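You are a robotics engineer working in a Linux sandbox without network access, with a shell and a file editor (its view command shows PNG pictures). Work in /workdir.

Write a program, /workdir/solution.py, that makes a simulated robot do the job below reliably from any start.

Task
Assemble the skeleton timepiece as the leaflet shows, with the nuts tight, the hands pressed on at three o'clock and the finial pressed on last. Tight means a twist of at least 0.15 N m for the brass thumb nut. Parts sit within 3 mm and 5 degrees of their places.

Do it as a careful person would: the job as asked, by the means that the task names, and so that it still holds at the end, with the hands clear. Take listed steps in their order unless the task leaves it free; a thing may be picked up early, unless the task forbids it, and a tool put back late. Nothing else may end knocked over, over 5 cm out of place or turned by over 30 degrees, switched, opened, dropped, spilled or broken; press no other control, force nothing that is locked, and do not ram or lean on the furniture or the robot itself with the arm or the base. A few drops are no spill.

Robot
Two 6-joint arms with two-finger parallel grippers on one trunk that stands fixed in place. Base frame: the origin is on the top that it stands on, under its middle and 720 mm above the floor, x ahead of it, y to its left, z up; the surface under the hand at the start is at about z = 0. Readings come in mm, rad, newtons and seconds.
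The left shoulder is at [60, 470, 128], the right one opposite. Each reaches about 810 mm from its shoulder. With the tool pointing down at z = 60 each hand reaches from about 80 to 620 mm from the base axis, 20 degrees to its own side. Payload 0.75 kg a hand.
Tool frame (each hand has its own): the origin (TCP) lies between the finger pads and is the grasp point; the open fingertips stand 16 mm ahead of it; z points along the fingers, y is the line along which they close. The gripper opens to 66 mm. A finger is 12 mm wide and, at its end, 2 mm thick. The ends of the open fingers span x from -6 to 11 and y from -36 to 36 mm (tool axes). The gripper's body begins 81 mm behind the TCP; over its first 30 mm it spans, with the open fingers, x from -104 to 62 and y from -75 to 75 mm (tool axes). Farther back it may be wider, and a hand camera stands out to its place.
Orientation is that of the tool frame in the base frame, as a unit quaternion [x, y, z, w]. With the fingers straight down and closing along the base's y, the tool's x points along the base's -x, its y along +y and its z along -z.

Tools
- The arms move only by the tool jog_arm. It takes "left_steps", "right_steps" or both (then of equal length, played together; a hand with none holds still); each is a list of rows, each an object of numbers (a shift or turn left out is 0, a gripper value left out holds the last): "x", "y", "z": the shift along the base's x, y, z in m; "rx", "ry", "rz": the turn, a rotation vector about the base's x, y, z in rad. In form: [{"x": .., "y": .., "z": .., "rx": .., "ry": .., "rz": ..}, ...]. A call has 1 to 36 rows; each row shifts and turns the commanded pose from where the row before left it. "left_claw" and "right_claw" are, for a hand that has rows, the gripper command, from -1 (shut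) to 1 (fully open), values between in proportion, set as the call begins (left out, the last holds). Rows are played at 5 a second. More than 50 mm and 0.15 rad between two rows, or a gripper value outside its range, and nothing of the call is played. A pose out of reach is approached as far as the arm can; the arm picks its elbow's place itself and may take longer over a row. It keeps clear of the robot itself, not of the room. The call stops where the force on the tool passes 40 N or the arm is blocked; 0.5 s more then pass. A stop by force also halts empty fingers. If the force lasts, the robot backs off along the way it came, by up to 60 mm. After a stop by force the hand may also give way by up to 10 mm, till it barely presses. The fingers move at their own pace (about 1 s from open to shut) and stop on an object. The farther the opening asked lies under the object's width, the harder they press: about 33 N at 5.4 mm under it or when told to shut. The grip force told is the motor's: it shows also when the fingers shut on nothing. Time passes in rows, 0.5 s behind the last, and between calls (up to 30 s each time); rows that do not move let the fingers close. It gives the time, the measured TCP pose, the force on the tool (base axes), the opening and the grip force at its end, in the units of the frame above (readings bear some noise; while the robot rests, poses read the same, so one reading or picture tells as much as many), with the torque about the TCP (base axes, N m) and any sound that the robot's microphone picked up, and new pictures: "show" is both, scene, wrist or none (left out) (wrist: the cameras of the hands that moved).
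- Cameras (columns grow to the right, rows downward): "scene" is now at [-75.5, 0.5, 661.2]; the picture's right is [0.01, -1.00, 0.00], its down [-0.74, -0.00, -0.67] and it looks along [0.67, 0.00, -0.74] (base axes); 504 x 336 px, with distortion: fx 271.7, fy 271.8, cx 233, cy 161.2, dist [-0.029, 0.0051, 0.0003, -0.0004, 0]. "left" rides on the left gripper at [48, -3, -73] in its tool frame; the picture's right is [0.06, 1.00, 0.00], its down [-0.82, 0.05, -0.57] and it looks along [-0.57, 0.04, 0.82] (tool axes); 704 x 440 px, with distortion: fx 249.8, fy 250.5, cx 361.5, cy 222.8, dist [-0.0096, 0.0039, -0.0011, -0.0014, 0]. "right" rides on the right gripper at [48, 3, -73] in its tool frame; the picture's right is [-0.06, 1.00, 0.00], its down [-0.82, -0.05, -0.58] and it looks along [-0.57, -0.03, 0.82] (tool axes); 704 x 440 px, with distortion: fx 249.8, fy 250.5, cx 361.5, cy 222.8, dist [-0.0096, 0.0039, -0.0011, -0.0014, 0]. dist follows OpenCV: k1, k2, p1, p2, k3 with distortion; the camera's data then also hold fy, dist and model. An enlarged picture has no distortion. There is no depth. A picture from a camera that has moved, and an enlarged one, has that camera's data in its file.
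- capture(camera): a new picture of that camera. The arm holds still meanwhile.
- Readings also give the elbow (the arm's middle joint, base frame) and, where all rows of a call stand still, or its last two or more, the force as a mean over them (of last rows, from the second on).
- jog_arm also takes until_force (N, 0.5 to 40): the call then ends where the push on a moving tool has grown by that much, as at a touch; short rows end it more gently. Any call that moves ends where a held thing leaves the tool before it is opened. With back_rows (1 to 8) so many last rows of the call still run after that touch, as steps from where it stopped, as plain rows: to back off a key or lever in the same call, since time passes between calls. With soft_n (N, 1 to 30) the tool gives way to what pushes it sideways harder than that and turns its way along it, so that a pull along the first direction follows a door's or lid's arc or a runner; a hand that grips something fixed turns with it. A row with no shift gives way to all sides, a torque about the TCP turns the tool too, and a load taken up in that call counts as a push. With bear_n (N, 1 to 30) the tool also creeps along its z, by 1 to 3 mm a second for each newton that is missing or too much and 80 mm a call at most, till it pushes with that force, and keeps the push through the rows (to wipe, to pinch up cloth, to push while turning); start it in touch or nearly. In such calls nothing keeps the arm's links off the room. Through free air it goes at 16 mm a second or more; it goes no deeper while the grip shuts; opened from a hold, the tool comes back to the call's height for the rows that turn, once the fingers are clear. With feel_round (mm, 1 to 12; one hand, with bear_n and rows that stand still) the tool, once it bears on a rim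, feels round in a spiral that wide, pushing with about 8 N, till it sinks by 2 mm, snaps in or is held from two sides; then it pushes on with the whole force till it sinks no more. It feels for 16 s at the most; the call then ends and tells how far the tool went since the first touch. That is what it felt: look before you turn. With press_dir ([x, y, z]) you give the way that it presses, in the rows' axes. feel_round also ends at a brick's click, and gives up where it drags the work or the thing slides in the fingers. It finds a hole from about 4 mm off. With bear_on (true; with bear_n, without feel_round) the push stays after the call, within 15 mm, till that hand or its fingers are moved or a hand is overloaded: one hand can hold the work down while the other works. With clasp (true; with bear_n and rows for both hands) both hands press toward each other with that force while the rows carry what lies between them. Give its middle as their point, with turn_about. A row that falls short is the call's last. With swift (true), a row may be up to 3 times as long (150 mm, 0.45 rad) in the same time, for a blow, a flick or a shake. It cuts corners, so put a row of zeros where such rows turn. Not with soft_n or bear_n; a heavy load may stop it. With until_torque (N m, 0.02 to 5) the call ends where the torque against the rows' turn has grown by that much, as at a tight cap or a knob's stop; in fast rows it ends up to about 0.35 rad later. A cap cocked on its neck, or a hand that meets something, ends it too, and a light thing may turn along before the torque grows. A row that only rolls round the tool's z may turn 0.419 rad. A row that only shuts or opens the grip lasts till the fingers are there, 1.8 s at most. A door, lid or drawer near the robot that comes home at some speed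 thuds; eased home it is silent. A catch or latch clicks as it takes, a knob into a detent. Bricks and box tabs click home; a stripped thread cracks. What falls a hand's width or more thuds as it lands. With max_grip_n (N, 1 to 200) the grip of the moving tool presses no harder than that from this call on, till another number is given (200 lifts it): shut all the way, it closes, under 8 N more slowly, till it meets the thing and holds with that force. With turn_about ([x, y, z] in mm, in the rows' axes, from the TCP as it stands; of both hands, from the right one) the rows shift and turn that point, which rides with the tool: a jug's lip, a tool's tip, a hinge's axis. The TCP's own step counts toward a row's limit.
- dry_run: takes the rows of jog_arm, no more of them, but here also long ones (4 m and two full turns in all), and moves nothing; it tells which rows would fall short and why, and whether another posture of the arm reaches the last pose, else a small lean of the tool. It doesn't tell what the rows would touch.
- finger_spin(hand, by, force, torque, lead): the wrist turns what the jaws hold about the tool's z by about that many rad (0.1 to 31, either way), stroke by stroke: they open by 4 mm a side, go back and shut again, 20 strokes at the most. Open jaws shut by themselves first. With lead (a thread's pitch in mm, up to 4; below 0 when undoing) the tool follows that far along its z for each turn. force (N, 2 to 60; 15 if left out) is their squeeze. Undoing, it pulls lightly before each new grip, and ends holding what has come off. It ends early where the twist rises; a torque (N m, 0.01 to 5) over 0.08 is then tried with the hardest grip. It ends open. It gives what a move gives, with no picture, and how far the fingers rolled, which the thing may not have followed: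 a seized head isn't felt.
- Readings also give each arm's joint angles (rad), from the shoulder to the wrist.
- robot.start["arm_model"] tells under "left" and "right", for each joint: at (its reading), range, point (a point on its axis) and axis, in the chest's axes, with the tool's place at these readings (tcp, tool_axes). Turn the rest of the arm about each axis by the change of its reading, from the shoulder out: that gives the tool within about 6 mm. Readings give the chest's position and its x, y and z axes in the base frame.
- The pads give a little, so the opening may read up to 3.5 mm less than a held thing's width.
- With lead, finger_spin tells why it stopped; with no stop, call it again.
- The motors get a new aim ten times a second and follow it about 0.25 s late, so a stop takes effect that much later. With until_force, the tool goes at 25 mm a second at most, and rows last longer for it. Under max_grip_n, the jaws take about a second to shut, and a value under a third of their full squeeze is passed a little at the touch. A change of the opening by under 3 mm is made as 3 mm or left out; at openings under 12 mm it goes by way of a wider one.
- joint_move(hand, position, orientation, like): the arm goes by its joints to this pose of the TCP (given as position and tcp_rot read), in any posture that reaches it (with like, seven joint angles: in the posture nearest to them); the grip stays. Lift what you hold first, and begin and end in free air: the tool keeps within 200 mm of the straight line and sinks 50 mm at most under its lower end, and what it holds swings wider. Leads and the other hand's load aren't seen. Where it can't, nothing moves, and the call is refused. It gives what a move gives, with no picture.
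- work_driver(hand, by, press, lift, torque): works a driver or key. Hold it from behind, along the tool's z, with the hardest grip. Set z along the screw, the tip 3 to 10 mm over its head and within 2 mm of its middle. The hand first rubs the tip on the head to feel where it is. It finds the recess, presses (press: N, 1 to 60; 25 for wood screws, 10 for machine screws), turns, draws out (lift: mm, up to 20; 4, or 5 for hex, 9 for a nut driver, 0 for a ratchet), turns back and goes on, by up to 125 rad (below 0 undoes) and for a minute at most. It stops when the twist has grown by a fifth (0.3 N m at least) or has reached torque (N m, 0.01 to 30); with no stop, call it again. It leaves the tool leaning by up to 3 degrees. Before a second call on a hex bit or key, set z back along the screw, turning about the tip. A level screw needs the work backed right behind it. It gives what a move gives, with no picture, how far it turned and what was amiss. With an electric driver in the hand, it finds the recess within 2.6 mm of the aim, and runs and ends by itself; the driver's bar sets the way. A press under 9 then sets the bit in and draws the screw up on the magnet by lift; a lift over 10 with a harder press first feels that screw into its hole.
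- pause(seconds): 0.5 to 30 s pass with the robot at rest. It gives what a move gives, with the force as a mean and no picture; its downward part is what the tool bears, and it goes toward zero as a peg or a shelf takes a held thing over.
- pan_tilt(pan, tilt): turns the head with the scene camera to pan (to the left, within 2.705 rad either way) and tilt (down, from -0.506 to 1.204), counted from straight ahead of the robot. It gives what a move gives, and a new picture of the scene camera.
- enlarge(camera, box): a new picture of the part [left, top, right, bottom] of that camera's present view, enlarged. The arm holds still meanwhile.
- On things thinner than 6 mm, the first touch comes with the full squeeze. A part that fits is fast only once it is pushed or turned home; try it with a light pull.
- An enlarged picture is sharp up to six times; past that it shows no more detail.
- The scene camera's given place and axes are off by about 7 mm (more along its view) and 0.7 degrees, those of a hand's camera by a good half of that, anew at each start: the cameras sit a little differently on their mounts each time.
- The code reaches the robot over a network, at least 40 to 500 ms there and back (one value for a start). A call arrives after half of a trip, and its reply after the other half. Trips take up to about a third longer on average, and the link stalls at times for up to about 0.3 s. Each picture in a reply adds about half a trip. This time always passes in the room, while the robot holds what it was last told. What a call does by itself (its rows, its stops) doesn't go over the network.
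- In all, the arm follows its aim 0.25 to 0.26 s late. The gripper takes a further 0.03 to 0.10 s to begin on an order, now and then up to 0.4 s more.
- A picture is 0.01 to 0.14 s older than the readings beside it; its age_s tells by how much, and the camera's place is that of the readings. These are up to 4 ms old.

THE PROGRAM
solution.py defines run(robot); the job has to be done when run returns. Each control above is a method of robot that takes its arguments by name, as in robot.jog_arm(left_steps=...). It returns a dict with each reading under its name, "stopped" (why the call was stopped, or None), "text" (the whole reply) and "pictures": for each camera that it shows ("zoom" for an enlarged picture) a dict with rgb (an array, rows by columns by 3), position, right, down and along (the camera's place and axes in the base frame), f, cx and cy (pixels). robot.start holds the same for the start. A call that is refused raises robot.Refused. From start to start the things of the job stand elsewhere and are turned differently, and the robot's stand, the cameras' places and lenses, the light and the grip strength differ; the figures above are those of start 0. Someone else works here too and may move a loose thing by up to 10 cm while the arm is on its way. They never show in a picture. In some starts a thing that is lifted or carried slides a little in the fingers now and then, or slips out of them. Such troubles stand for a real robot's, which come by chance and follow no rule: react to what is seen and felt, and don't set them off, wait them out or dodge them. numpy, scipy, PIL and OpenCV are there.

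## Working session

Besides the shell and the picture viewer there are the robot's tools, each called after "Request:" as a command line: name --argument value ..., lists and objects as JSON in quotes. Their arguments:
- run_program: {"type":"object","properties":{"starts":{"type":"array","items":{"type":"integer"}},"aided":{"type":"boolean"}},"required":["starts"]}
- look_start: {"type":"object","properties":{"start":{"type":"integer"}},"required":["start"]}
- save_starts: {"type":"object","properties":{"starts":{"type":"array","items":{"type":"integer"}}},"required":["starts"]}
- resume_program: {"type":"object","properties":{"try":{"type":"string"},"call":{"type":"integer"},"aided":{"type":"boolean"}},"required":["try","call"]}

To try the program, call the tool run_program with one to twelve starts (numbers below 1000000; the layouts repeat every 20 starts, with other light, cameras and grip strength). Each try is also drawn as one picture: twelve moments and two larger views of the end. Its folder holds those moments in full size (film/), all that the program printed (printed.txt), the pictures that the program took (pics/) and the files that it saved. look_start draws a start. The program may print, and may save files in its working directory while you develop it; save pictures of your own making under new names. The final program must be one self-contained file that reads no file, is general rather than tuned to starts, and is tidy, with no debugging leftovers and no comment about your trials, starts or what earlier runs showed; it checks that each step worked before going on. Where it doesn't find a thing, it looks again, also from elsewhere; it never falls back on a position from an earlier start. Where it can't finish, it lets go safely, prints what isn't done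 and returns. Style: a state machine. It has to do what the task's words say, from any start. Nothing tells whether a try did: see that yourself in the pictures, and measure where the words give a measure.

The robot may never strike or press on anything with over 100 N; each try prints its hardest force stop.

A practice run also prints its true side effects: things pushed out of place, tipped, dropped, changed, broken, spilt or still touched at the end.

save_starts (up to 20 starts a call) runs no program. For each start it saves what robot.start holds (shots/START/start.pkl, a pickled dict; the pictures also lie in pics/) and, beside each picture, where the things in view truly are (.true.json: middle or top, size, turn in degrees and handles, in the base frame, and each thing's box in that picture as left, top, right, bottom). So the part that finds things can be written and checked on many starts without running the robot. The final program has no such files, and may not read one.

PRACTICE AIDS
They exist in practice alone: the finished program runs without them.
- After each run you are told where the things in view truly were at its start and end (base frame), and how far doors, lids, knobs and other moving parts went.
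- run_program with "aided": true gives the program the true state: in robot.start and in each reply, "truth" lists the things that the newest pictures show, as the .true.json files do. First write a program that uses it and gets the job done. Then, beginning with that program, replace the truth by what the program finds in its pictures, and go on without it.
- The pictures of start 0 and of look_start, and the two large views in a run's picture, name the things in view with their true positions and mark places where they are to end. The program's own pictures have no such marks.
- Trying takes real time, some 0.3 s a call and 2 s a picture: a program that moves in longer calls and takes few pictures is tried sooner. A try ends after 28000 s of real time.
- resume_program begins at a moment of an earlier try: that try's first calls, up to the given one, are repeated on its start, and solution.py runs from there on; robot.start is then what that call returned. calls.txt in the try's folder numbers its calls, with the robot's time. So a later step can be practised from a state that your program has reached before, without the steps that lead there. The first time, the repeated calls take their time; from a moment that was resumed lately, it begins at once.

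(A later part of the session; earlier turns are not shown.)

```bash
cd /workdir && cat src/j_scout.py src/i_grasp.py
```

```text
# ------------------------------------------------------- getting about, looking

# Views of the plate for the left arm (mirrored for the right): place on the plate, distance, bearing, lean.
PLATE_VIEWS = [((0, 0), 330, 0, 10), ((0, 60), 230, -50, 15), ((0, 0), 250, -70, 30), ((0, -30), 200, -20, 35),
               ((0, 60), 280, -150, 0), ((0, 40), 330, 40, 5), ((-20, 30), 170, -60, 25), ((0, 30), 260, -10, 15),
               ((0, 20), 300, -40, 5), ((0, 50), 220, 20, 20)]
CELLS = [np.array([x, side * y, 20.0]) for side in (1, -1)
         for x, y in [(200, 130), (350, 130), (500, 130), (500, 380), (350, 380), (200, 380)]]
SURE = 0.66


class Scout:
    """Moves the arms about above the bench, and keeps the scene up to date with their cameras."""

    def __init__(self, robot):
        self.arms = [Arm(robot, "left"), Arm(robot, "right")]
        self.calibration = Calibration(self.arms)
        self.scene = Scene()
        self.false_leads, self.hunches, self.examined, self.last_seen = [], [], [], {}

    @staticmethod
    def rest(arm):
        point = arm.shoulder * [1, 0.85, 0] + [220, 0, 260]
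        T = pose(point, tool_axes(arm.bearing(point), 0))
        if np.linalg.norm(arm.tool()[:3, 3] - point) > 40:
            arm.travel(T)

    def travel(self, arm, T, opening=None):
        """Takes one arm to a pose, with the other out of its way."""
        self.rest(self.arms[1 - self.arms.index(arm)])
        arm.travel(T, opening)

    def nearest_arm(self, point):
        return min(self.arms, key=lambda arm: np.linalg.norm(arm.shoulder - point))

    def view(self, arm, point, distance, bearing=0.0, lean=0.1, slant=0.17):
        """Takes the camera to where it sees a point, as nearly in the wanted way as it can."""
        X, room = hand_points(OPEN)
        ways = [(abs(extra) + 0.3 * pull + farther / 150, farther, pull, extra)
                for extra in rad(np.arange(-10, 50, 5)) for pull in (0, 0.3, 0.6, 1) for farther in (0, 20, 45, 80)]
        for _, farther, pull, extra in sorted(ways):
            T = arm.viewpoint(point, distance + farther, bearing + pull * wrap(arm.bearing(point) - bearing), lean + extra, slant)
            hand = apply(T, X)
            clear = hand[:, 2].min() > CARRY_HEIGHT and arm.crowding(T) < 10
            if clear and arm.leeway(T) > 0.15 and (self.scene.distances(hand) - room).min() > 10:
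                self.travel(arm, T, OPEN)
                return True
        return False

    # The plate

    def sight_plate(self, arm, view, reach):
        """Looks at the plate in one way, and learns from it if it shows well."""
        (x, y), distance, bearing, lean = view
        if not self.view(arm, apply(self.scene.plate.T, [x, -arm.sign * y, 20]), distance, -arm.sign * rad(bearing), rad(lean)):
            return False
        shape = self.scene.assembly()
        fit = seek_plate(arm.picture(), arm.mat, shape, self.scene.plate.T, reach)
        if fit is None:
            return False
        picture = arm.picture(apply(fit.T, PLATE.corners))
        fit = fit_edges([picture], shape, fit.T, np.zeros(3), stiffness(0.02, 5), (6, 4, 3, 2, 2))
        if fit.support < 0.7:
            return False
        self.scene.move_plate(self.calibration.learn(arm, fit))
        return True

    def calibrate(self, arm):
        arm.find_mount()
        good = 0
        for view in PLATE_VIEWS:
            good += self.sight_plate(arm, view, 40 if good else 150)
            if good == 6:
                break
        if good < 3:
            raise Mishap("the plate was not made out")
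        arm.gauge_friction()

    def locate_plate(self):
        """Finds the plate anew, in case it was moved."""
        self.calibration.forget_plate()
        seen = 0
        for view, arm in product(PLATE_VIEWS[:4], self.arms):
            seen += self.sight_plate(arm, view, 30 if seen else 120)
            if seen == 2:
                return
        raise Mishap("the plate was not made out")

    # The parts

    def missing(self, kinds):
        """Those of the kinds of which fewer parts are known than the leaflet needs."""
        known = [part.kind for part in self.scene.parts]
        return [kind for kind in kinds if known.count(kind) < sum(step.kind is kind for step in LEAFLET)]

    def accept(self, guess):
        """Notes a guessed part, unless its place is taken, it has twice proved false there, or all of its kind are mounted."""
        kind, middle = guess.kind, apply(guess.T, guess.kind.centre)
        taken = any(np.linalg.norm(middle - part.middle) < 9 for part in self.scene.parts)
        failures = sum(part.kind is kind and np.linalg.norm(middle - part.middle) < 9 for part in self.false_leads)
        mounted = sum(part.kind is kind and part.mounted for part in self.scene.parts)
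        if taken or failures > 1 or mounted == sum(step.kind is kind for step in LEAFLET):
            return False
        self.scene.add(Thing(kind, guess.T))
        return True

    def lose(self, part, place, genuine):
        """Forgets a part, which is to be sought again from some place."""
        self.scene.parts.remove(part)
        self.false_leads += [part] * (not genuine)
        if genuine or part.kind not in self.last_seen:
            self.last_seen[part.kind] = np.r_[place[:2], 20]

    def close_look(self, point, bearing):
        arm = self.nearest_arm(point)
        return self.view(arm, point, 220, bearing, slant=0.45) and Sighting(arm.picture(point + ring(52, 0, 8)), arm.mat, point)

    def examine(self, spots, wanted, bearing):
        """Looks closely at spots (each with the picture that showed it); gives the looks that left doubt."""
        doubts = []
        for seen_in, point in spots:
            near = [other for other in self.examined if np.linalg.norm(point - other) < 12]
            near += [doubt for doubt in doubts if np.linalg.norm(point - doubt.point) < 24]
            if near or self.scene.accounts_for(seen_in, point) or not set(self.missing(wanted)) - {BRIDGE}:
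                continue
            self.examined.append(point)
            sighting = self.close_look(point, bearing)
            while sighting and not self.scene.accounts_for(sighting.picture, point):
                guess = sighting.identify(KINDS, self.scene.things(), False)
                if not (guess and guess.trust > SURE and self.accept(guess)):
                    doubts.append(sighting)
                    break
        return doubts

    def resolve(self, doubts, wanted, bearing):
        """Tries the missing kinds, in any posture, on close looks that showed no part standing flat.

        What seems to be there is looked at from another side, too.
        """
        for sighting in doubts:
            kinds = [kind for kind in self.missing(wanted) if kind is not BRIDGE]
            unknown = kinds and not self.scene.accounts_for(sighting.picture, sighting.point)
            guess = unknown and sighting.identify(kinds, self.scene.things(), True)
            if guess and guess.trust > 0.5:
                middle = apply(guess.T, guess.kind.centre)
                other = self.close_look(middle, bearing - 1.9 * np.sign(middle[1]))
                trust = other.weigh(guess, self.scene.things()) if other else guess.trust - 0.1
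                trace('hunch', guess.kind.name, middle, np.degrees(angle(guess.T[:3, 2], EZ)), guess.trust, trust, _tr(_NAMES.get(guess.kind.name, guess.kind.name), middle))  #dev
                guess.trust = (guess.trust + trust) / 2
                if not (guess.trust > SURE and self.accept(guess)):
                    self.hunches.append(guess)

    def follow_hunches(self):
        """Makes do with doubtful sightings of parts that are still missing."""
        for guess in sorted(self.hunches, key=lambda guess: -guess.trust):
            if guess.trust > 0.48 and self.missing([guess.kind]):
                self.accept(guess)

    def sweep(self, points, wanted, bearing=0.0, only_new=False):
        """Looks down on these points, then closely at what stands out there; gives the wide pictures."""
        views, doubts, faint = [], [], []
        for arm in self.arms:
            spots = []
            for point in points:
                if self.nearest_arm(point) is arm and self.view(arm, point, 330, bearing):
                    picture = arm.picture()
                    views.append((picture, arm.mat))
                    if BRIDGE in self.missing(wanted):
                        fit = seek_bridge(picture, arm.mat, pose(point), 200, self.scene.things())
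                        if fit and fit.support > 0.6:
                            self.scene.add(Thing(BRIDGE, fit.T))
                    spots += [(strength, picture, picture.on_level(picture.project(spot), 24)[0])
                              for spot, strength in bench_plan(picture, arm.mat).spots(self.scene.things(), 385)
                              if not only_new or self.scene.aside(spot[None])[1] > 4]
            doubts += self.examine([spot[1:] for spot in spots if spot[0] > 0.6], wanted, bearing)
            faint += [spot for spot in spots if spot[0] <= 0.6]
        self.resolve(doubts, wanted, bearing)
        faint = [spot[1:] for spot in sorted(faint, key=lambda spot: -spot[0]) if not self.scene.accounts_for(*spot[1:])]
        self.resolve(self.examine(faint[:2 + len(points) // 3], wanted, bearing), wanted, bearing)
        return views

    def survey(self):
        self.hunches, self.examined = [], []
        views = self.sweep(CELLS, KINDS + [BRIDGE])
        self.follow_hunches()
        self.scene.map_clutter(views)

    def search(self, kind, attempt):
        """Looks for a part where it was last seen, then ever farther from there.

        The first time, what lay there from the start is passed over; later it is all seen from other sides.
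        """
        self.hunches, self.examined = [], []
        place, known = self.last_seen.get(kind), len(self.scene.parts)
        cells = CELLS if place is None else [place] + sorted(CELLS, key=lambda cell: np.linalg.norm(cell - place))
        for cell in cells:
            self.sweep([cell], [kind], (0, 0.8, -0.8)[attempt % 3], place is not None and attempt % 3 == 0)
            if any(part.kind is kind for part in self.scene.parts[known:]):
                return True
        self.follow_hunches()
        return False


# ------------------------------------------------------------ grasp planning

PAD = TIP - 4 * EZ
SPINS = np.array([turn(EZ * a) for a in rad(np.arange(0, 360, 11.25))])
# Round parts lie in the fingers like octagons: they stay as they are only at every fourth spin.
UNSTEADINESS = np.tile([12, 7, 0, 7], 8)
NEVER = 1000.0


class Hold:
    """A way of holding a part: the tool's pose in the part's frame, closing along y."""

    def __init__(self, kind, band, pitch, height, aside=0):
        radius, low, high = band
        self.kind, self.pitch, self.width = kind, pitch, 2 * radius
        self.opening, self.least = min(OPEN, self.width + 13), 0.92 * self.width - 3.5
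        self.T = pose(EZ * height, tool_axes(0, pitch)) @ pose(-PAD - aside * EX)
        x, _, z = apply(inv(self.T), np.outer(np.arange(low + 0.25, high, 0.5), EZ)).T
        back = TIP[2] - z
        self.contact = 0.5 * ((back > 1) & (back < 24) & (x > -1 - 0.35 * back) & (x < 6 + 0.2 * back)).sum()
        self.cost = 12 * np.exp(-self.contact / 4) + 1.5 * abs(aside)

    @cached_property
    def spin_costs(self):
        """What it costs, for each of the SPINS, that the fingers come near the rest of the part or may turn it."""
        kind = self.kind
        if kind is BRIDGE:
            return np.where(SPINS[:, 1, 0] < -0.999, 0, NEVER)
        others = [solid for solid in kind.solids if isinstance(solid, Slab) or solid.r0 > self.width / 2 + 0.6]
        fingers = np.vstack([hand_points(self.width)[0], hand_points(self.opening)[0]])
        X = placed((SPINS if kind.keyed else SPINS[:1]) @ self.T, fingers)
        gap = np.minimum.reduce([solid.distance(X).min(-1) for solid in others] + [np.full(len(X), 9)])
        return np.where(gap < 1, NEVER, np.maximum(3.5 - gap, 0) ** 2) + UNSTEADINESS * kind.keyed


@lru_cache(None)
def holds(kind, upright):
    """The ways of holding a kind of part. One that is tiny or tipped over may also be held near the fingers' edge."""
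    found = []
    for band in kind.bands[:1] if upright else kind.bands:
        radius, low, high = band
        heights = np.linspace(low + 1, high - 1, int(np.clip((high - low) / 2.2, 4, 7 if upright else 5)))
        asides = (0, -2.2, 2.2) if kind.height < 15 and radius < 7 or not upright else (0,)
        found += [Hold(kind, band, *way) for way in product(rad(np.arange(-170, 181, 10)), heights, asides)]
    return [hold for hold in found if hold.contact >= 3 and hold.spin_costs.min() < NEVER]


def pose_costs(arm, scene, poses, opening, lift, without):
    """How awkward and how cramped each pose of the tool is, coming down to it from `lift` mm above."""
    costs = np.full(len(poses), NEVER)
    lean = np.arccos(-np.clip(poses[:, 2, 2], -1, 1))
    leeway = np.minimum(arm.leeway(poses), arm.leeway(raised(poses, lift)))
    able = np.flatnonzero((lean < rad(62)) & (leeway > 0.08))
    if len(able):
        X, room = hand_points(opening)
        hand = placed(poses[able], X)
        tips = np.concatenate([hand[:, :36] + EZ * z for z in (10, 22, 36)], axis=1)
        gaps = np.minimum((scene.distances(hand, without) - room).min(2), scene.distances(tips, without).min(2))
        sure, possible = 0.25 * np.maximum(6 - gaps, 0) ** 2 + 8 * np.maximum(1 - gaps, 0)
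        costs[able] = (sure + np.minimum(possible, 28) + 4 * lean[able] ** 2 + 30 * np.maximum(0.35 - leeway[able], 0) ** 2
                       + 0.15 * np.abs(arm.joints(poses[able])[:, 5]) + 0.02 * arm.crowding(poses[able]) ** 2)
    return costs


class Move:
    """A planned move of one part: the tool's pose in the part's frame, and where the part is to go."""

    def __init__(self, cost, arm, part, hold=None, flip=None, grip=None, goal=None):
        self.cost, self.arm, self.part, self.hold, self.flip, self.grip, self.goal = cost, arm, part, hold, flip, grip, goal
        self.final = False


class Planner:
    """Finds the best way for one arm to take up a part and to put it down elsewhere."""

    def __init__(self, arm, scene, part, T):
        self.arm, self.scene, self.part = arm, scene, part
        self.picks, kind = [], part.kind
        flips = [np.eye(4)] + [pose(2 * kind.centre, rot(EX * np.pi))] * kind.reversible
        for hold in holds(kind, bool(T[2, 2] > 0.94 or kind.reversible and T[2, 2] < -0.94)):
            for flip in flips:
                poses = T @ flip @ SPINS @ hold.T
                if poses[:, 2, 2].min() < -0.45:
                    costs = hold.cost + hold.spin_costs + 25 * poses[:, 2, 1] ** 2 * (abs(T[2, 2]) < 0.5)
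                    for tried in scene.tried_grips:
                        costs += 30 * np.exp(-((poses - tried)[:, :3] ** 2).sum(1) @ [1.5, 1.5, 1.5, 1 / 600])
                    able = costs < NEVER
                    costs[able] += pose_costs(arm, scene, poses[able], hold.opening, 60, part)
                    if costs.min() < NEVER:
                        self.picks.append((hold, flip, costs))
        self.picks.sort(key=lambda pick: pick[2].min())

    def best(self, goals, lift, keyed, spin_costs=0, limit=NEVER):
        """The best move to one of these poses of the part, if it costs less than a limit; if keyed, goal k goes with spin k."""
        best = Move(NEVER, self.arm, self.part)
        for hold, flip, picks in self.picks:
            if picks.min() >= min(best.cost, limit):
                break
            picks = picks + spin_costs
            puts = pose_costs(self.arm, self.scene, goals @ hold.T, min(OPEN, hold.width + 8), lift, self.part)
            i, j = ((picks + puts).argmin(),) * 2 if keyed else (picks.argmin(), puts.argmin())
            if picks[i] + puts[j] < best.cost:
                best = Move(picks[i] + puts[j], self.arm, self.part, hold, flip, SPINS[i] @ hold.T, goals[j] @ inv(SPINS[i]))
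        return best

    def to_seat(self, step):
        """A clock hand is held with its pointer toward the camera, where the fingers don't hide it."""
        facing = -SPINS[:, 0, 0]
        unseen = np.where(facing > 0.6, 16 * (1 - facing), NEVER) * (step.kind in (HOUR, MINUTE))
        move = self.best(self.scene.plate.T @ step.seat @ SPINS, step.travel + step.mouth[2] + 20, step.kind.keyed, unseen)
        move.final = True
        return move


def lying(kind, place, tilt):
    """The poses, one for each of the SPINS, in which a part rests on a place at a tilt about its y."""
    R = rot(EY * tilt)
    return pose(place) @ SPINS @ pose(EZ * -((kind.core - kind.centre) @ R[2]).min() - R @ kind.centre, R)


def cheapest(moves):
    return min(moves, key=lambda move: move.cost)


def plan_move(arms, scene, part, step, relays):
    """The best move for a part: to its seat, or to a free place from where that is easier.

    There it is stood upright if possible, else turned part of the way. Each relay so far makes another less welcome.
    """
    kind, planners = part.kind, [Planner(arm, scene, part, part.T) for arm in arms]
    best = cheapest(planner.to_seat(step) for planner in planners)
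    if best.cost < 14 or kind is BRIDGE:
        return best
    places, total = scene.free_places(part), best.cost - 8 - 3 * relays
    goals = [lying(kind, place, 0)[0] @ turn(rotvec(scene.plate.T @ step.seat)) @ SPINS for place in places]
    moves = [cheapest(planner.best(poses, 30, keyed, 0, total) for planner in planners) for poses in goals for keyed in {False, kind.keyed}]
    for move in sorted(moves, key=lambda move: move.cost):
        if move.cost < total - 2:
            onward = min(Planner(arm, scene, part, move.goal).to_seat(step).cost for arm in arms)
            if move.cost + onward < total:
                best, total = move, move.cost + onward
    now = np.arccos(abs(part.T[2, 2]) if kind.reversible else np.clip(part.T[2, 2], -1, 1))
    for (tilt, rest, fall), way in product(kind.ways_to_lay(), (1, -1)):
        extra = 22 + 10 * rest + 1.2 * fall + (15 + 20 * relays) * (rest > now - 0.4)
        if 0 < tilt < now + 0.4 and places and extra < total - 8:
            goals, up = np.concatenate([lying(kind, place, way * tilt)[::2] for place in places]), rot(EY * way * tilt)[2]
            sticking_out = (kind.core @ up).min() - (kind.corners @ SPINS[:, :3, :3] @ up).min(1)
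            move = cheapest(planner.best(goals, 30, False, 8 * np.maximum(sticking_out - 1, 0), total - extra) for planner in planners)
            if move.cost + extra < total:
                best, total = move, move.cost + extra
    return best
```

```bash
cd /workdir && cat src/e_search.py src/d_parts.py
```

```text
# ----------------------------------------------------------- finding things

def ramp(x, zero, one):
    return np.clip((x - zero) / (one - zero), 0, 1)


def grown(mask, radius):
    return cv2.distanceTransform((mask == 0).astype(np.uint8), cv2.DIST_L2, 5) <= radius


def bulky(mask, density):
    """The parts of a mask that are far larger than any part of the timepiece."""
    return grown(~grown(~mask, 38 * density), 40 * density) & mask


def mat_colour(picture):
    """The colour of the blue mat in a picture, or None if too little of it shows."""
    rgb = picture.rgb[::4, ::4].reshape(-1, 3).astype(float)
    blue = (rgb[:, 2] > 1.2 * rgb[:, 0]) & (rgb[:, 2] > 0.97 * rgb[:, 1]) & (rgb[:, 1] > 55)
    return np.median(rgb[blue], axis=0) if blue.mean() > 0.04 else None


class Plan:
    """A picture laid out on a level round a point, each cell rated as brass, steel, dark or ground."""

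    def __init__(self, picture, mat, centre, half, density):
        self.picture, self.level, self.density = picture, centre[2], density
        self.origin = centre[:2] - half
        x, y = np.meshgrid(*[np.arange(low, high, 1 / density) for low, high in zip(self.origin, centre[:2] + half)])
        self.points = np.dstack([x, y, np.full(x.shape, self.level)]).astype(np.float32)
        uv = picture.project(self.points)
        self.seen = picture.shows(uv, 0)
        blur = max(0.5 * picture.f[0] / (picture.eye[2] - self.level) / density, 0.5)
        rgb = picture.sample(cv2.GaussianBlur(picture.rgb.astype(np.float32), (0, 0), blur), uv)
        r, g, b = np.moveaxis(np.log((rgb + 6) / np.float32(mat + 6)), 2, 0)
        red, yellow = ramp(r - g, 0.06, 0.18), ramp(r - b, 0.78, 1.05)
        dark = ramp(r, -0.8, -1.15) * (1 - red * yellow)
        share = np.dstack([red * yellow, red * (1 - yellow) * (1 - dark), dark, (1 - red) * (1 - dark)])
        self.ground = share[..., GROUND] * self.seen
        self.blue = (self.ground > 0.7) & (b - g > -0.25)
        self.worth = (share - 0.4 * share[..., GROUND:] - np.float32([0.3, 0.1, 0.3, 0.35])) * self.seen[..., None]

    def cells(self, X):
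        eye = self.picture.eye
        X = eye + (X - eye) * ((self.level - eye[2]) / np.minimum(X[:, 2:] - eye[2], -20))
        return (X[:, :2] - self.origin) * self.density

    def stamp(self, kind, T):
        """A painting of a part at pose T with ground round it, and the cell where its corner lies."""
        eye, border = apply(inv(T), self.picture.eye), int(np.ceil((1.5 + 0.08 * kind.radius) * self.density))
        cells = self.cells(apply(T, kind.corners))
        corner = np.floor(cells.min(0)).astype(int) - border
        image = np.zeros(tuple((np.ceil(cells.max(0)).astype(int) - corner + border + 1)[::-1]) + (4,), np.float32)

        def outline(X):
            return cv2.convexHull(np.round((self.cells(apply(T, X)) - corner) * 8).astype(np.int32))

        for solid, corners in sorted(kind.painted, key=lambda item: -abs(eye[2] - (item[0].z0 + item[0].z1) / 2)):
            outlines = [outline(corners)]
            if solid.bore:
                outlines.append(outline(ring(solid.bore, solid.z1 if eye[2] > solid.z0 else solid.z0, 16)))
            cv2.fillPoly(image, outlines, tuple(np.eye(4)[solid.colour]), shift=3)
            if 0 < solid.bore < 5:
                cv2.fillConvexPoly(image, outlines[1], (0, 0.3, 0.7, 0), shift=3)
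        body = image.sum(2)
        image[..., GROUND] = cv2.dilate(body, np.ones((2 * border + 1,) * 2, np.uint8)) - body
        return image, corner

    def match(self, kind, T, reach):
        """Slides a part's painting by up to `reach` mm; gives the area that it explains (mm2) and its pose."""
        stamp, corner = self.stamp(kind, T)
        n = int(np.ceil(reach * self.density))
        shift = np.float32([[1, 0, n - corner[0]], [0, 1, n - corner[1]]])
        window = cv2.warpAffine(self.worth, shift, (stamp.shape[1] + 2 * n, stamp.shape[0] + 2 * n), flags=cv2.INTER_NEAREST)
        _, best, _, place = cv2.minMaxLoc(cv2.matchTemplate(window, stamp, cv2.TM_CCORR))
        height = self.picture.eye[2]
        nearness = (height - apply(T, kind.centre)[2]) / (height - self.level)
        return best / self.density ** 2, pose(np.r_[(np.array(place) - n) / self.density * nearness, 0]) @ T

    def most(self, kind, T):
        """The area that a part's painting at pose T could explain at best."""
        return (self.stamp(kind, T)[0] @ [0.7, 0.9, 0.7, 0.25]).sum() / self.density ** 2

    def level_at(self, point):
        """The height of what lies round a point: the mat, the table, or something between."""
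        near = (np.linalg.norm(self.points[..., :2] - point[:2], axis=2) < 32) & (self.ground > 0.7)
        return MAT * (self.blue[near].sum() + 1) / (near.sum() + 1)

    def covered(self, things, margin=4):
        """The cells that these things cover in this view."""
        mask = np.zeros(self.seen.shape, np.uint8)
        for thing in things:
            for corners in thing.kind.lumps:
                cv2.fillConvexPoly(mask, cv2.convexHull(np.round(self.cells(apply(thing.T, corners))).astype(np.int32)), 1)
        return grown(mask, margin * self.density)

    def strange(self):
        """How surely each cell shows something other than ground."""
        return (ramp(self.ground, 0.7, 0.3) * self.seen).astype(np.float32)

    def small(self):
        """The same, without bulky things and long straight ones."""
        strange, length = self.strange(), int(85 * self.density) | 1
        closed = cv2.morphologyEx(strange, cv2.MORPH_CLOSE, np.ones((3, 3), np.uint8))
        slight = ~bulky((closed > 0.5) | ~self.seen, self.density)
        straight = [cv2.morphologyEx(closed * slight, cv2.MORPH_OPEN, np.ones(shape, np.uint8)) for shape in ((1, length), (length, 1))]
        return np.maximum(strange - cv2.dilate(np.maximum(*straight), np.ones((3, 3), np.uint8)), 0) * slight

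    def within(self, reach):
        return np.linalg.norm(self.points - self.picture.eye, axis=2) < reach

    def spots(self, things, reach):
        """Points near the middle of the view where something small and unknown stands out, and how much."""
        small = self.small() * ~self.covered(things)
        fine, broad = (cv2.GaussianBlur(small, (0, 0), width * self.density) for width in (4, 12))
        merit = (fine + 0.5 * broad) * self.within(reach) * (fine > 0.3)
        while merit.max() > 0:
            best = np.unravel_index(merit.argmax(), merit.shape)
            yield self.points[best].astype(float), float(fine[best])
            cv2.circle(merit, (int(best[1]), int(best[0])), int(24 * self.density), 0, -1)


def postures(kind, tilts):
    """Rotations of a part, spread over these tilts."""
    spins = np.arange(0, 2 * np.pi, np.pi / 4 if np.sin(max(tilts)) > 0.01 else np.pi / 12) if kind.keyed and kind is not DIAL else [0]
    for tilt in tilts:
        if tilt <= np.pi / 2 + 0.01 or not kind.reversible:
            for way in np.linspace(0, 2 * np.pi, max(1, round((32 if len(tilts) == 1 else 16) * np.sin(tilt))), endpoint=False):
                for spin in spins:
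                    yield rot(tilt * np.array([np.cos(way), np.sin(way), 0])) @ rot(EZ * spin)


def resting(kind, R, eye, point, level):
    """The pose of a part, turned by R, that touches a level and has its middle on the ray from the eye to a point."""
    height = level - ((kind.corners - kind.centre) @ R[2]).min()
    middle = eye + (point - eye) * (height - eye[2]) / (point[2] - eye[2])
    return pose(middle - R @ kind.centre, R)


def best_matches(plan, kind, point, tilts, reach, count):
    """The poses in which a part, lying about a point, best explains the colours there, each after its merit."""
    level = plan.level_at(point)

    def attempt(R, near, reach):
        return plan.match(kind, resting(kind, R, plan.picture.eye, near, level), reach)

    matches = []
    for area, T in sorted((attempt(R, point, reach) for R in postures(kind, tilts)), key=lambda match: -match[0]):
        if len(matches) < count and all(angle(T[:3, 2], other[:3, 2]) > 0.6 for _, other in matches):
            matches.append((area, T))
    for step in (0.2, 0.1, 0.05) * (len(tilts) > 1):
        for i, (_, T) in enumerate(matches):
            turns = np.vstack([np.zeros(3), T[:3, :3].T[:2 + kind.keyed], -T[:3, :3].T[:2 + kind.keyed]]) * step
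            matches[i] = max((attempt(rot(v) @ T[:3, :3], apply(T, kind.centre), 3) for v in turns), key=lambda match: match[0])
    return matches


def refine(picture, kind, T, screens=(), reach=2.5, tilt=0.08, depth=5, enough=0.0):
    """Fits a part's edges, starting from a pose that may be some mm and degrees off."""
    middle, (x, y, z) = apply(T, kind.centre), T[:3, :3].T
    away = unit(middle - picture.eye)
    axes = [tilt * x, tilt * y] * (tilt > 0.03) + [0.09 * z] * (kind.keyed and kind is not DIAL)
    turns = [np.zeros(3)] + axes + [-v for v in axes]
    guesses = [moved(T, np.r_[v, d * away], middle) for v in turns for d in (-depth, 0, depth)]
    prior = stiffness([tilt + 0.005, tilt + 0.005, 0.1], 4, T[:3, :3])
    return seek_edges(picture, kind.solids, guesses, kind.centre, prior, reach, screens, enough=enough)


def turn_dial(picture, kind, T):
    """A dial's pose turned so that its x points at the red numeral, if that shows. Other parts are left as they are."""
    if kind is not DIAL:
        return T
    X = np.stack([ring(r, DIAL.height, 720) for r in np.arange(14, 25.1, 0.5)])
    uv = picture.project(apply(T, X))
    rgb, seen = picture.sample(picture.rgb.astype(np.float32), uv) + 10, picture.shows(uv)
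    red, light = np.log(rgb[..., 0] / rgb[..., 1]), rgb[..., 0] / np.median(rgb[..., 0])
    ink = ramp(red - np.median(red), 0.2, 0.45) * seen * (light > 0.45)
    toward = np.tensordot(ink, unit(X[..., :2]), 2)
    if np.linalg.norm(toward) < max(36, 0.7 * ink.sum()):
        return T
    strokes = cv2.morphologyEx(np.tile(light[-6:], 3), cv2.MORPH_BLACKHAT, np.ones((1, 15), np.uint8))[:, 720:1440]
    strokes = cv2.GaussianBlur(np.tile((strokes * seen[-6:]).mean(0), 3)[None].astype(np.float32), (0, 0), 1.5)[0, 720:1440]
    near = int(round(np.degrees(heading(toward)) * 2)) + np.arange(-14, 15)
    ticks = [60 * hour for hour in range(12) if hour % 3]
    return T @ turn(EZ * rad(near[strokes[(near[:, None] + ticks) % 720].sum(1).argmax()] / 2))


class Guess:
    """A part that may lie in a picture, with how well its edges and its colours agree."""

    def __init__(self, plan, kind, T, screens, tilt):
        fit = refine(plan.picture, kind, T, screens, tilt=tilt)
        for wider in (0.25, 0.15) * (tilt > 0):
            if 0.4 < fit.support / kind.plainness < 0.8:
                fit = max(fit, refine(plan.picture, kind, fit.T, screens, tilt=wider), key=lambda fit: fit.support)
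        self.kind, self.T = kind, turn_dial(plan.picture, kind, fit.T)
        area = plan.match(kind, fit.T, 1)[0]
        lowest = apply(fit.T, kind.corners)[:, 2].min()
        likeness = np.sqrt(ramp(area / plan.most(kind, fit.T) / kind.vividness, 0.4, 0.9))
        plausible = likeness * (TABLE - 9 < lowest < MAT + 12)
        self.trust = fit.support / kind.plainness * plausible * (1 if tilt == 0 and fit.T[2, 2] > 0 else 0.85)
        self.merit = self.trust ** 6 * area
        if kind.radius < 20 or abs(fit.T[2, 2]) > 0.998:
            level = MAT if lowest + plan.level_at(fit.pivot) > MAT + TABLE else TABLE
            self.T = resting(kind, self.T[:3, :3], plan.picture.eye, fit.pivot, level)


class Sighting:
    """A close picture of a point where a part may lie."""

    def __init__(self, picture, mat, point):
        self.picture, self.mat, self.point = picture, mat, point

    def lay_out(self, others):
        """The picture's plan, and the other things that may hide some of it."""
        plan = Plan(self.picture, self.mat, self.point, 75, 1.25)
        others = [thing for thing in others if np.linalg.norm(thing.middle - self.point) < 70 + thing.kind.radius]
        plan.worth[plan.covered(others, 0)] *= 0.2
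        return plan, [(thing.kind.solids, thing.T) for thing in others]

    def weigh(self, guess, others):
        """How far this picture bears out a guess made from another."""
        plan, screens = self.lay_out(others)
        return Guess(plan, guess.kind, refine(self.picture, guess.kind, guess.T, screens, 7, 0.06).T, screens, 0.05).trust

    def identify(self, kinds, others, tipped):
        """The best guess at which of these kinds of part it is, standing flat or (if `tipped`) lying anyhow."""
        plan, screens = self.lay_out(others)
        matches = []
        for kind in kinds:
            reach = min(30, 10 + kind.radius)
            ways = [([0], 1, 0)] + [([np.pi], 1, 0)] * (kind is NUT or tipped and kind is not BELL and not kind.reversible)
            if kind is BELL:
                ways.append((rad([0, 20]), 1, 0.08))
            elif tipped:
                ways += [([0], 1, 0.25), (rad([90]), 1, 0.08), (rad(np.arange(20, 161, 20)), 3, 0.08)]
            for tilts, count, leeway in ways:
                for area, T in best_matches(plan, kind, self.point, tilts, reach, count):
                    likeness = area / plan.most(kind, T) / kind.vividness
                    if likeness > 0.5:
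                        matches.append((min(likeness, 1.2) * np.sqrt(area), kind, T, leeway))
        matches.sort(key=lambda match: -match[0])
        guesses = [Guess(plan, kind, T, screens, leeway) for _, kind, T, leeway in matches[:12 if tipped else 7]]
        best = max(guesses, key=lambda guess: guess.merit, default=None)
        return best and max((guess for guess in guesses if guess.kind is best.kind), key=lambda guess: guess.trust)


def seek_bridge(picture, mat, near, reach, others):
    """Looks for the bridge in a wide picture; gives its fit or None."""
    plan, T = Plan(picture, mat, near[:3, 3], reach + 140, 0.4), near
    plan.worth[plan.covered(others)] = 0
    for reach, turns in (reach, np.arange(-1.56, 1.57, 0.06)), (8, np.arange(-0.04, 0.05, 0.01)):
        area, T = max((plan.match(BRIDGE, T @ turn(EZ * a), reach) for a in turns), key=lambda match: match[0])
    if area < 2000:
        return None
    return max((fit_edges([picture], BRIDGE.solids, T @ turn(EZ * a), BRIDGE.centre, stiffness(0.02, 8), (5, 4, 3, 2, 2))
                for a in (0, np.pi)), key=lambda fit: fit.support)


# ------------------------------------------------------------------- parts
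# A part's frame has its origin in the middle of its foot and z up its bore.

class Kind:
    """A kind of part: its shape, and the bands (radius, from z, to z) where fingers may hold it.

    It is `keyed` if it matters which way it points. `plainness` tells how readily its edges
    are met in pictures, `vividness` how well its colours usually stand out. `balance` is the
    height of its centre of mass, if that is not about half way up.
    """

    def __init__(self, name, solids, bands=(), keyed=False, reversible=False, plainness=1.0, vividness=0.55, balance=None):
        self.name, self.solids, self.bands = name, solids, bands
        self.keyed, self.reversible, self.plainness, self.vividness = keyed, reversible, plainness, vividness
        self.corners = np.vstack([solid.corners() for solid in solids])
        self.core = np.vstack([solid.corners() for solid in solids if type(solid) is Round] or [self.corners])
        self.height = self.corners[:, 2].max()
        self.centre = EZ * (self.height + self.corners[:, 2].min()) / 2
        self.balance = self.centre if balance is None else EZ * balance
        self.radius = np.linalg.norm(self.corners - self.centre, axis=1).max()
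        self.sprawling = any(np.hypot(*self.corners.T[:2]).max() > 1.5 * band[0] for band in bands)
        self.lumps = [solid.corners() for solid in solids] if self.radius > 100 else [self.corners]
        self.painted = [(solid, solid.corners()) for solid in solids if solid.colour is not None]

    def distance(self, X):
        return np.minimum.reduce([solid.distance(X) for solid in self.solids])

    def ways_to_lay(self):
        """Tilts at which the part may be let go on a level, each with the tilt at which it comes to rest, and its fall."""
        degrees = np.arange(181)
        height = -(np.c_[np.sin(rad(degrees)), 0 * degrees, np.cos(rad(degrees))] @ (self.core - self.balance).T).min(1)
        near = np.clip(degrees[:, None] + np.arange(-3, 4), 0, 180)
        rest = near[degrees, height[near].argmin(1)]
        for _ in range(6):
            rest = rest[rest]
        return [(rad(i), rad(rest[i]), height[i] - height[rest[i]]) for i in degrees
                if rest[i] == i or i % 15 == 0 and i - 8 > rest[i] == rest[min(i + 10, 180)]]


class Thing:
    """A part, or the plate, with its best known pose."""

    def __init__(self, kind, T):
        self.kind, self.T, self.mounted = kind, T, False

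    @property
    def middle(self):
        return apply(self.T, self.kind.centre)


def arbor(z):
    """The steel tube of a wheel, split where its disc sits."""
    return [Round(STEEL, 0, z, 5.75, bore=2.5, edges="bwi"), Round(STEEL, z, 44, 5.75, bore=2.5, edges="twi")]


def wheel(name, colour, top, tips, roots, inner, plainness=1.0):
    disc = [Round(None, top - 2, top, tips, bore=inner, edges="tb"),
            Round(None, top - 2, top, roots, bore=inner, edges="t"),
            Round(colour, top - 2, top, (tips + roots) / 2 - 0.3, bore=inner, edges="i"),
            Round(STEEL, top - 9, top - 3, 7.5, edges="")]
    return Kind(name, arbor(top - 2) + disc, [(5.75, top, 44), (5.75, 0, top - 9)], plainness=plainness, balance=11 + top / 2)


def pointer(name, half_width, shoulder, length):
    blade = [(5.5, -half_width), (shoulder, -half_width), (length, 0), (shoulder, half_width), (5.5, half_width)]
    return Kind(name, [Slab(DARK, 0, 1.5, blade, 1), Round(DARK, 0, 10, 6.2, bore=2.5)], [(6.2, 0, 10)], keyed=True, plainness=0.9)


def anchor_arms():
    pieces = [(5, -2.2), (16.4, 10.9), (15.4, 14.9), (3.3, -0.1)], [(16.4, 10.9), (19.6, 18.4), (15.4, 19.4), (15.4, 14.9)]
    pieces += tuple([(-x, y) for x, y in piece[::-1]] for piece in pieces)
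    return [Slab(DARK, 27.9, 31.7, piece) for piece in pieces]


def disc_mark(z, r, at=(0, 0)):
    return Round(DARK, z - 0.1, z + 0.01, r, edges="t", at=at)


BARREL = Kind("mainspring barrel", [Round(BRASS, 0, 12, 25, bore=2.5, edges="bwi"), Round(BRASS, 12, 14, 28.8, edges=""),
                                    Round(None, 12, 14, 29.8, edges="tb"), Round(None, 12, 14.01, 27.8, edges="t"),
                                    arbor(14)[1]], [(5.75, 14, 44), (25, 0, 12)], plainness=1.1, vividness=0.75, balance=9)
CENTRE = wheel("center wheel", BRASS, 19, 26.8, 24.8, 22)
THIRD = wheel("third wheel", BRASS, 23, 22.8, 20.8, 18)
FOURTH = wheel("fourth wheel", BRASS, 27, 19.8, 17.8, 15)
ESCAPE = wheel("escape wheel", STEEL, 31, 14.2, 12.2, 10, 0.87)
ANCHOR = Kind("pallet anchor", arbor(28) + anchor_arms(), [(5.75, 32, 44), (5.75, 0, 28)], keyed=True, vividness=0.33)
STEM = Kind("bell stem", [Round(DARK, 0, 50, 8, bore=3.5)], [(8, 0, 50)], reversible=True, vividness=0.38)
PILLAR = Kind("brass pillar", [Round(BRASS, 0, 4, 9, bore=3.5), Round(BRASS, 4, 41, 7, edges="w"),
                               Round(BRASS, 41, 45, 9, bore=3.5)], [(7, 5, 40)], reversible=True, plainness=0.9)
BELL = Kind("steel bell", [Round(None, 0, 8, 26, edges="bw"), Round(STEEL, 8, 14, 24, 22, edges=""),
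                           Round(STEEL, 14, 19.9, 22, 10, edges=""), disc_mark(20, 3.7)], [(26, 0, 8)],
            plainness=1.15, vividness=0.8)
BRIDGE = Kind("bridge bar", [Slab(BRASS, 0, 8, rectangle(10, 124), 3)]
              + [Hole(DARK, 0, 8, r, at=(0, y)) for r, y in ((3.4, 112), (3.1, 32), (3.4, -112))], [(10, 0, 8)], keyed=True)
NUT = Kind("brass thumb nut", [Round(BRASS, 0, 4, 7, bore=3.35, edges="bwi"), Round(None, 3.9, 4, 7, edges="t"),
                               Round(BRASS, 4, 13, 11, bore=3.35, edges=""), Round(BRASS, 12.9, 13, 11, bore=3.35, edges="i"),
                               Round(None, 4, 13, 11.5, bore=3.35, edges="tbw"),
                               Round(None, 4, 13, 11, bore=3.35, edges="t")], [(11.5, 4, 13)], plainness=1.2, vividness=0.6)
DIAL = Kind("clock face", [Round(None, 0, 4, 6, edges=""), Round(BRASS, 4, 13, 28),
                           Round(STEEL, 13, 13.4, 27.05, edges="t"), disc_mark(13.4, 2.96)], [(28, 4, 13)], keyed=True, vividness=0.7)
HOUR = pointer("hour hand", 2.5, 11.9, 16.9)
MINUTE = pointer("minute hand", 1.5, 18.2, 26.2)
FINIAL = Kind("finial", [Round(BRASS, 0, 8.5, 6.55, bore=2.5, edges="bwi"), Round(BRASS, 8.5, 11, 6.55, 6.02, edges="tw"),
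                         Round(BRASS, 11, 12.4, 6.02, 3.5, edges="w"), Round(BRASS, 12.4, 13, 3.5, 1, edges="")], [(6.5, 0, 9)],
              plainness=0.88)

# The plate's frame has its origin in the middle of the brass sheet, on top. Its pins stand in a row along y.
ROW = -22
BELL_STUD = (38, -50)
STUDS = [(ROW, 118), (ROW, -106), BELL_STUD]
TALL_PIN = (ROW, 38)
STUD_TOP, PIN_TOP, TALL_PIN_TOP = 62.7, 40, 90
MAT, TABLE, PLATE_LEVEL = 10, 0, 36


def pin(at, top):
    return [Round(STEEL, 0, top - 2, 2, edges="bw", at=at), Round(STEEL, top - 2, top, 2, 0.9, edges="tw", at=at)]


def stud(at):
    return [Round(STEEL, 0, 52, 3, edges="bw", at=at), Round(STEEL, 52, STUD_TOP - 0.6, 3, edges="w", at=at),
            Round(STEEL, STUD_TOP - 0.6, STUD_TOP, 3, 2.4, edges="t", at=at)]


PLATE_BODY = [Slab(BRASS, -22, -5, rectangle(72.2, 134.4), 8), Slab(BRASS, -1.4, 0, rectangle(65.05, 127.55), 4)]
PLATE_POSTS = sum([pin((ROW, y), PIN_TOP) for y in (75, 4, -26, -53, -80)] + [stud(at) for at in STUDS],
                  pin(TALL_PIN, TALL_PIN_TOP))
PLATE = Kind("plate", PLATE_BODY + PLATE_POSTS, keyed=True)
KINDS = [BARREL, CENTRE, THIRD, FOURTH, ESCAPE, ANCHOR, STEM, PILLAR, BELL, NUT, DIAL, HOUR, MINUTE, FINIAL]


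class Step:
    """One step of the leaflet: which part goes on which post, how high it sits, and which way it points.

    `mouth` is how high in the part its bore begins, `bite` how deep the post has to go in to be surely in the bore.
    """

    def __init__(self, kind, post, top, height, yaw=0, fixing="SEAT", mouth=0, bore=(0, 0), bite=3.5):
        self.kind, self.fixing, self.bite = kind, fixing, bite
        self.tip = np.array([*post, top], float)
        self.mouth = np.array([*bore, mouth], float)
        self.seat = pose([*post, height], rot(EZ * rad(yaw))) @ pose([-bore[0], -bore[1], 0])
        self.travel = top - height - mouth


LEAFLET = [
    Step(BARREL, (ROW, 75), PIN_TOP, 0),
    Step(CENTRE, TALL_PIN, TALL_PIN_TOP, 0),
    Step(THIRD, (ROW, 4), PIN_TOP, 0),
    Step(FOURTH, (ROW, -26), PIN_TOP, 0),
    Step(ESCAPE, (ROW, -53), PIN_TOP, 0),
    Step(ANCHOR, (ROW, -80), PIN_TOP, 0),
    Step(STEM, BELL_STUD, STUD_TOP, 0),
    *[Step(PILLAR, post, STUD_TOP, 0) for post in STUDS[:2]],
    Step(BELL, BELL_STUD, STUD_TOP, 33, mouth=17),
    Step(BRIDGE, TALL_PIN, TALL_PIN_TOP, 45, bore=(0, 32), bite=6.3),
    *[Step(NUT, post, STUD_TOP, 53, fixing="SCREW", bite=1.9) for post in STUDS],
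    Step(DIAL, TALL_PIN, TALL_PIN_TOP, 49, mouth=4),
    Step(HOUR, TALL_PIN, TALL_PIN_TOP, 63, yaw=-90, fixing="PRESS"),
    Step(MINUTE, TALL_PIN, TALL_PIN_TOP, 73, fixing="PRESS"),
    Step(FINIAL, TALL_PIN, TALL_PIN_TOP, 83, fixing="PRESS", bite=1.9),
]
BRIDGE_END = Step(BRIDGE, STUDS[1], STUD_TOP, 45, bore=(0, -112))
```

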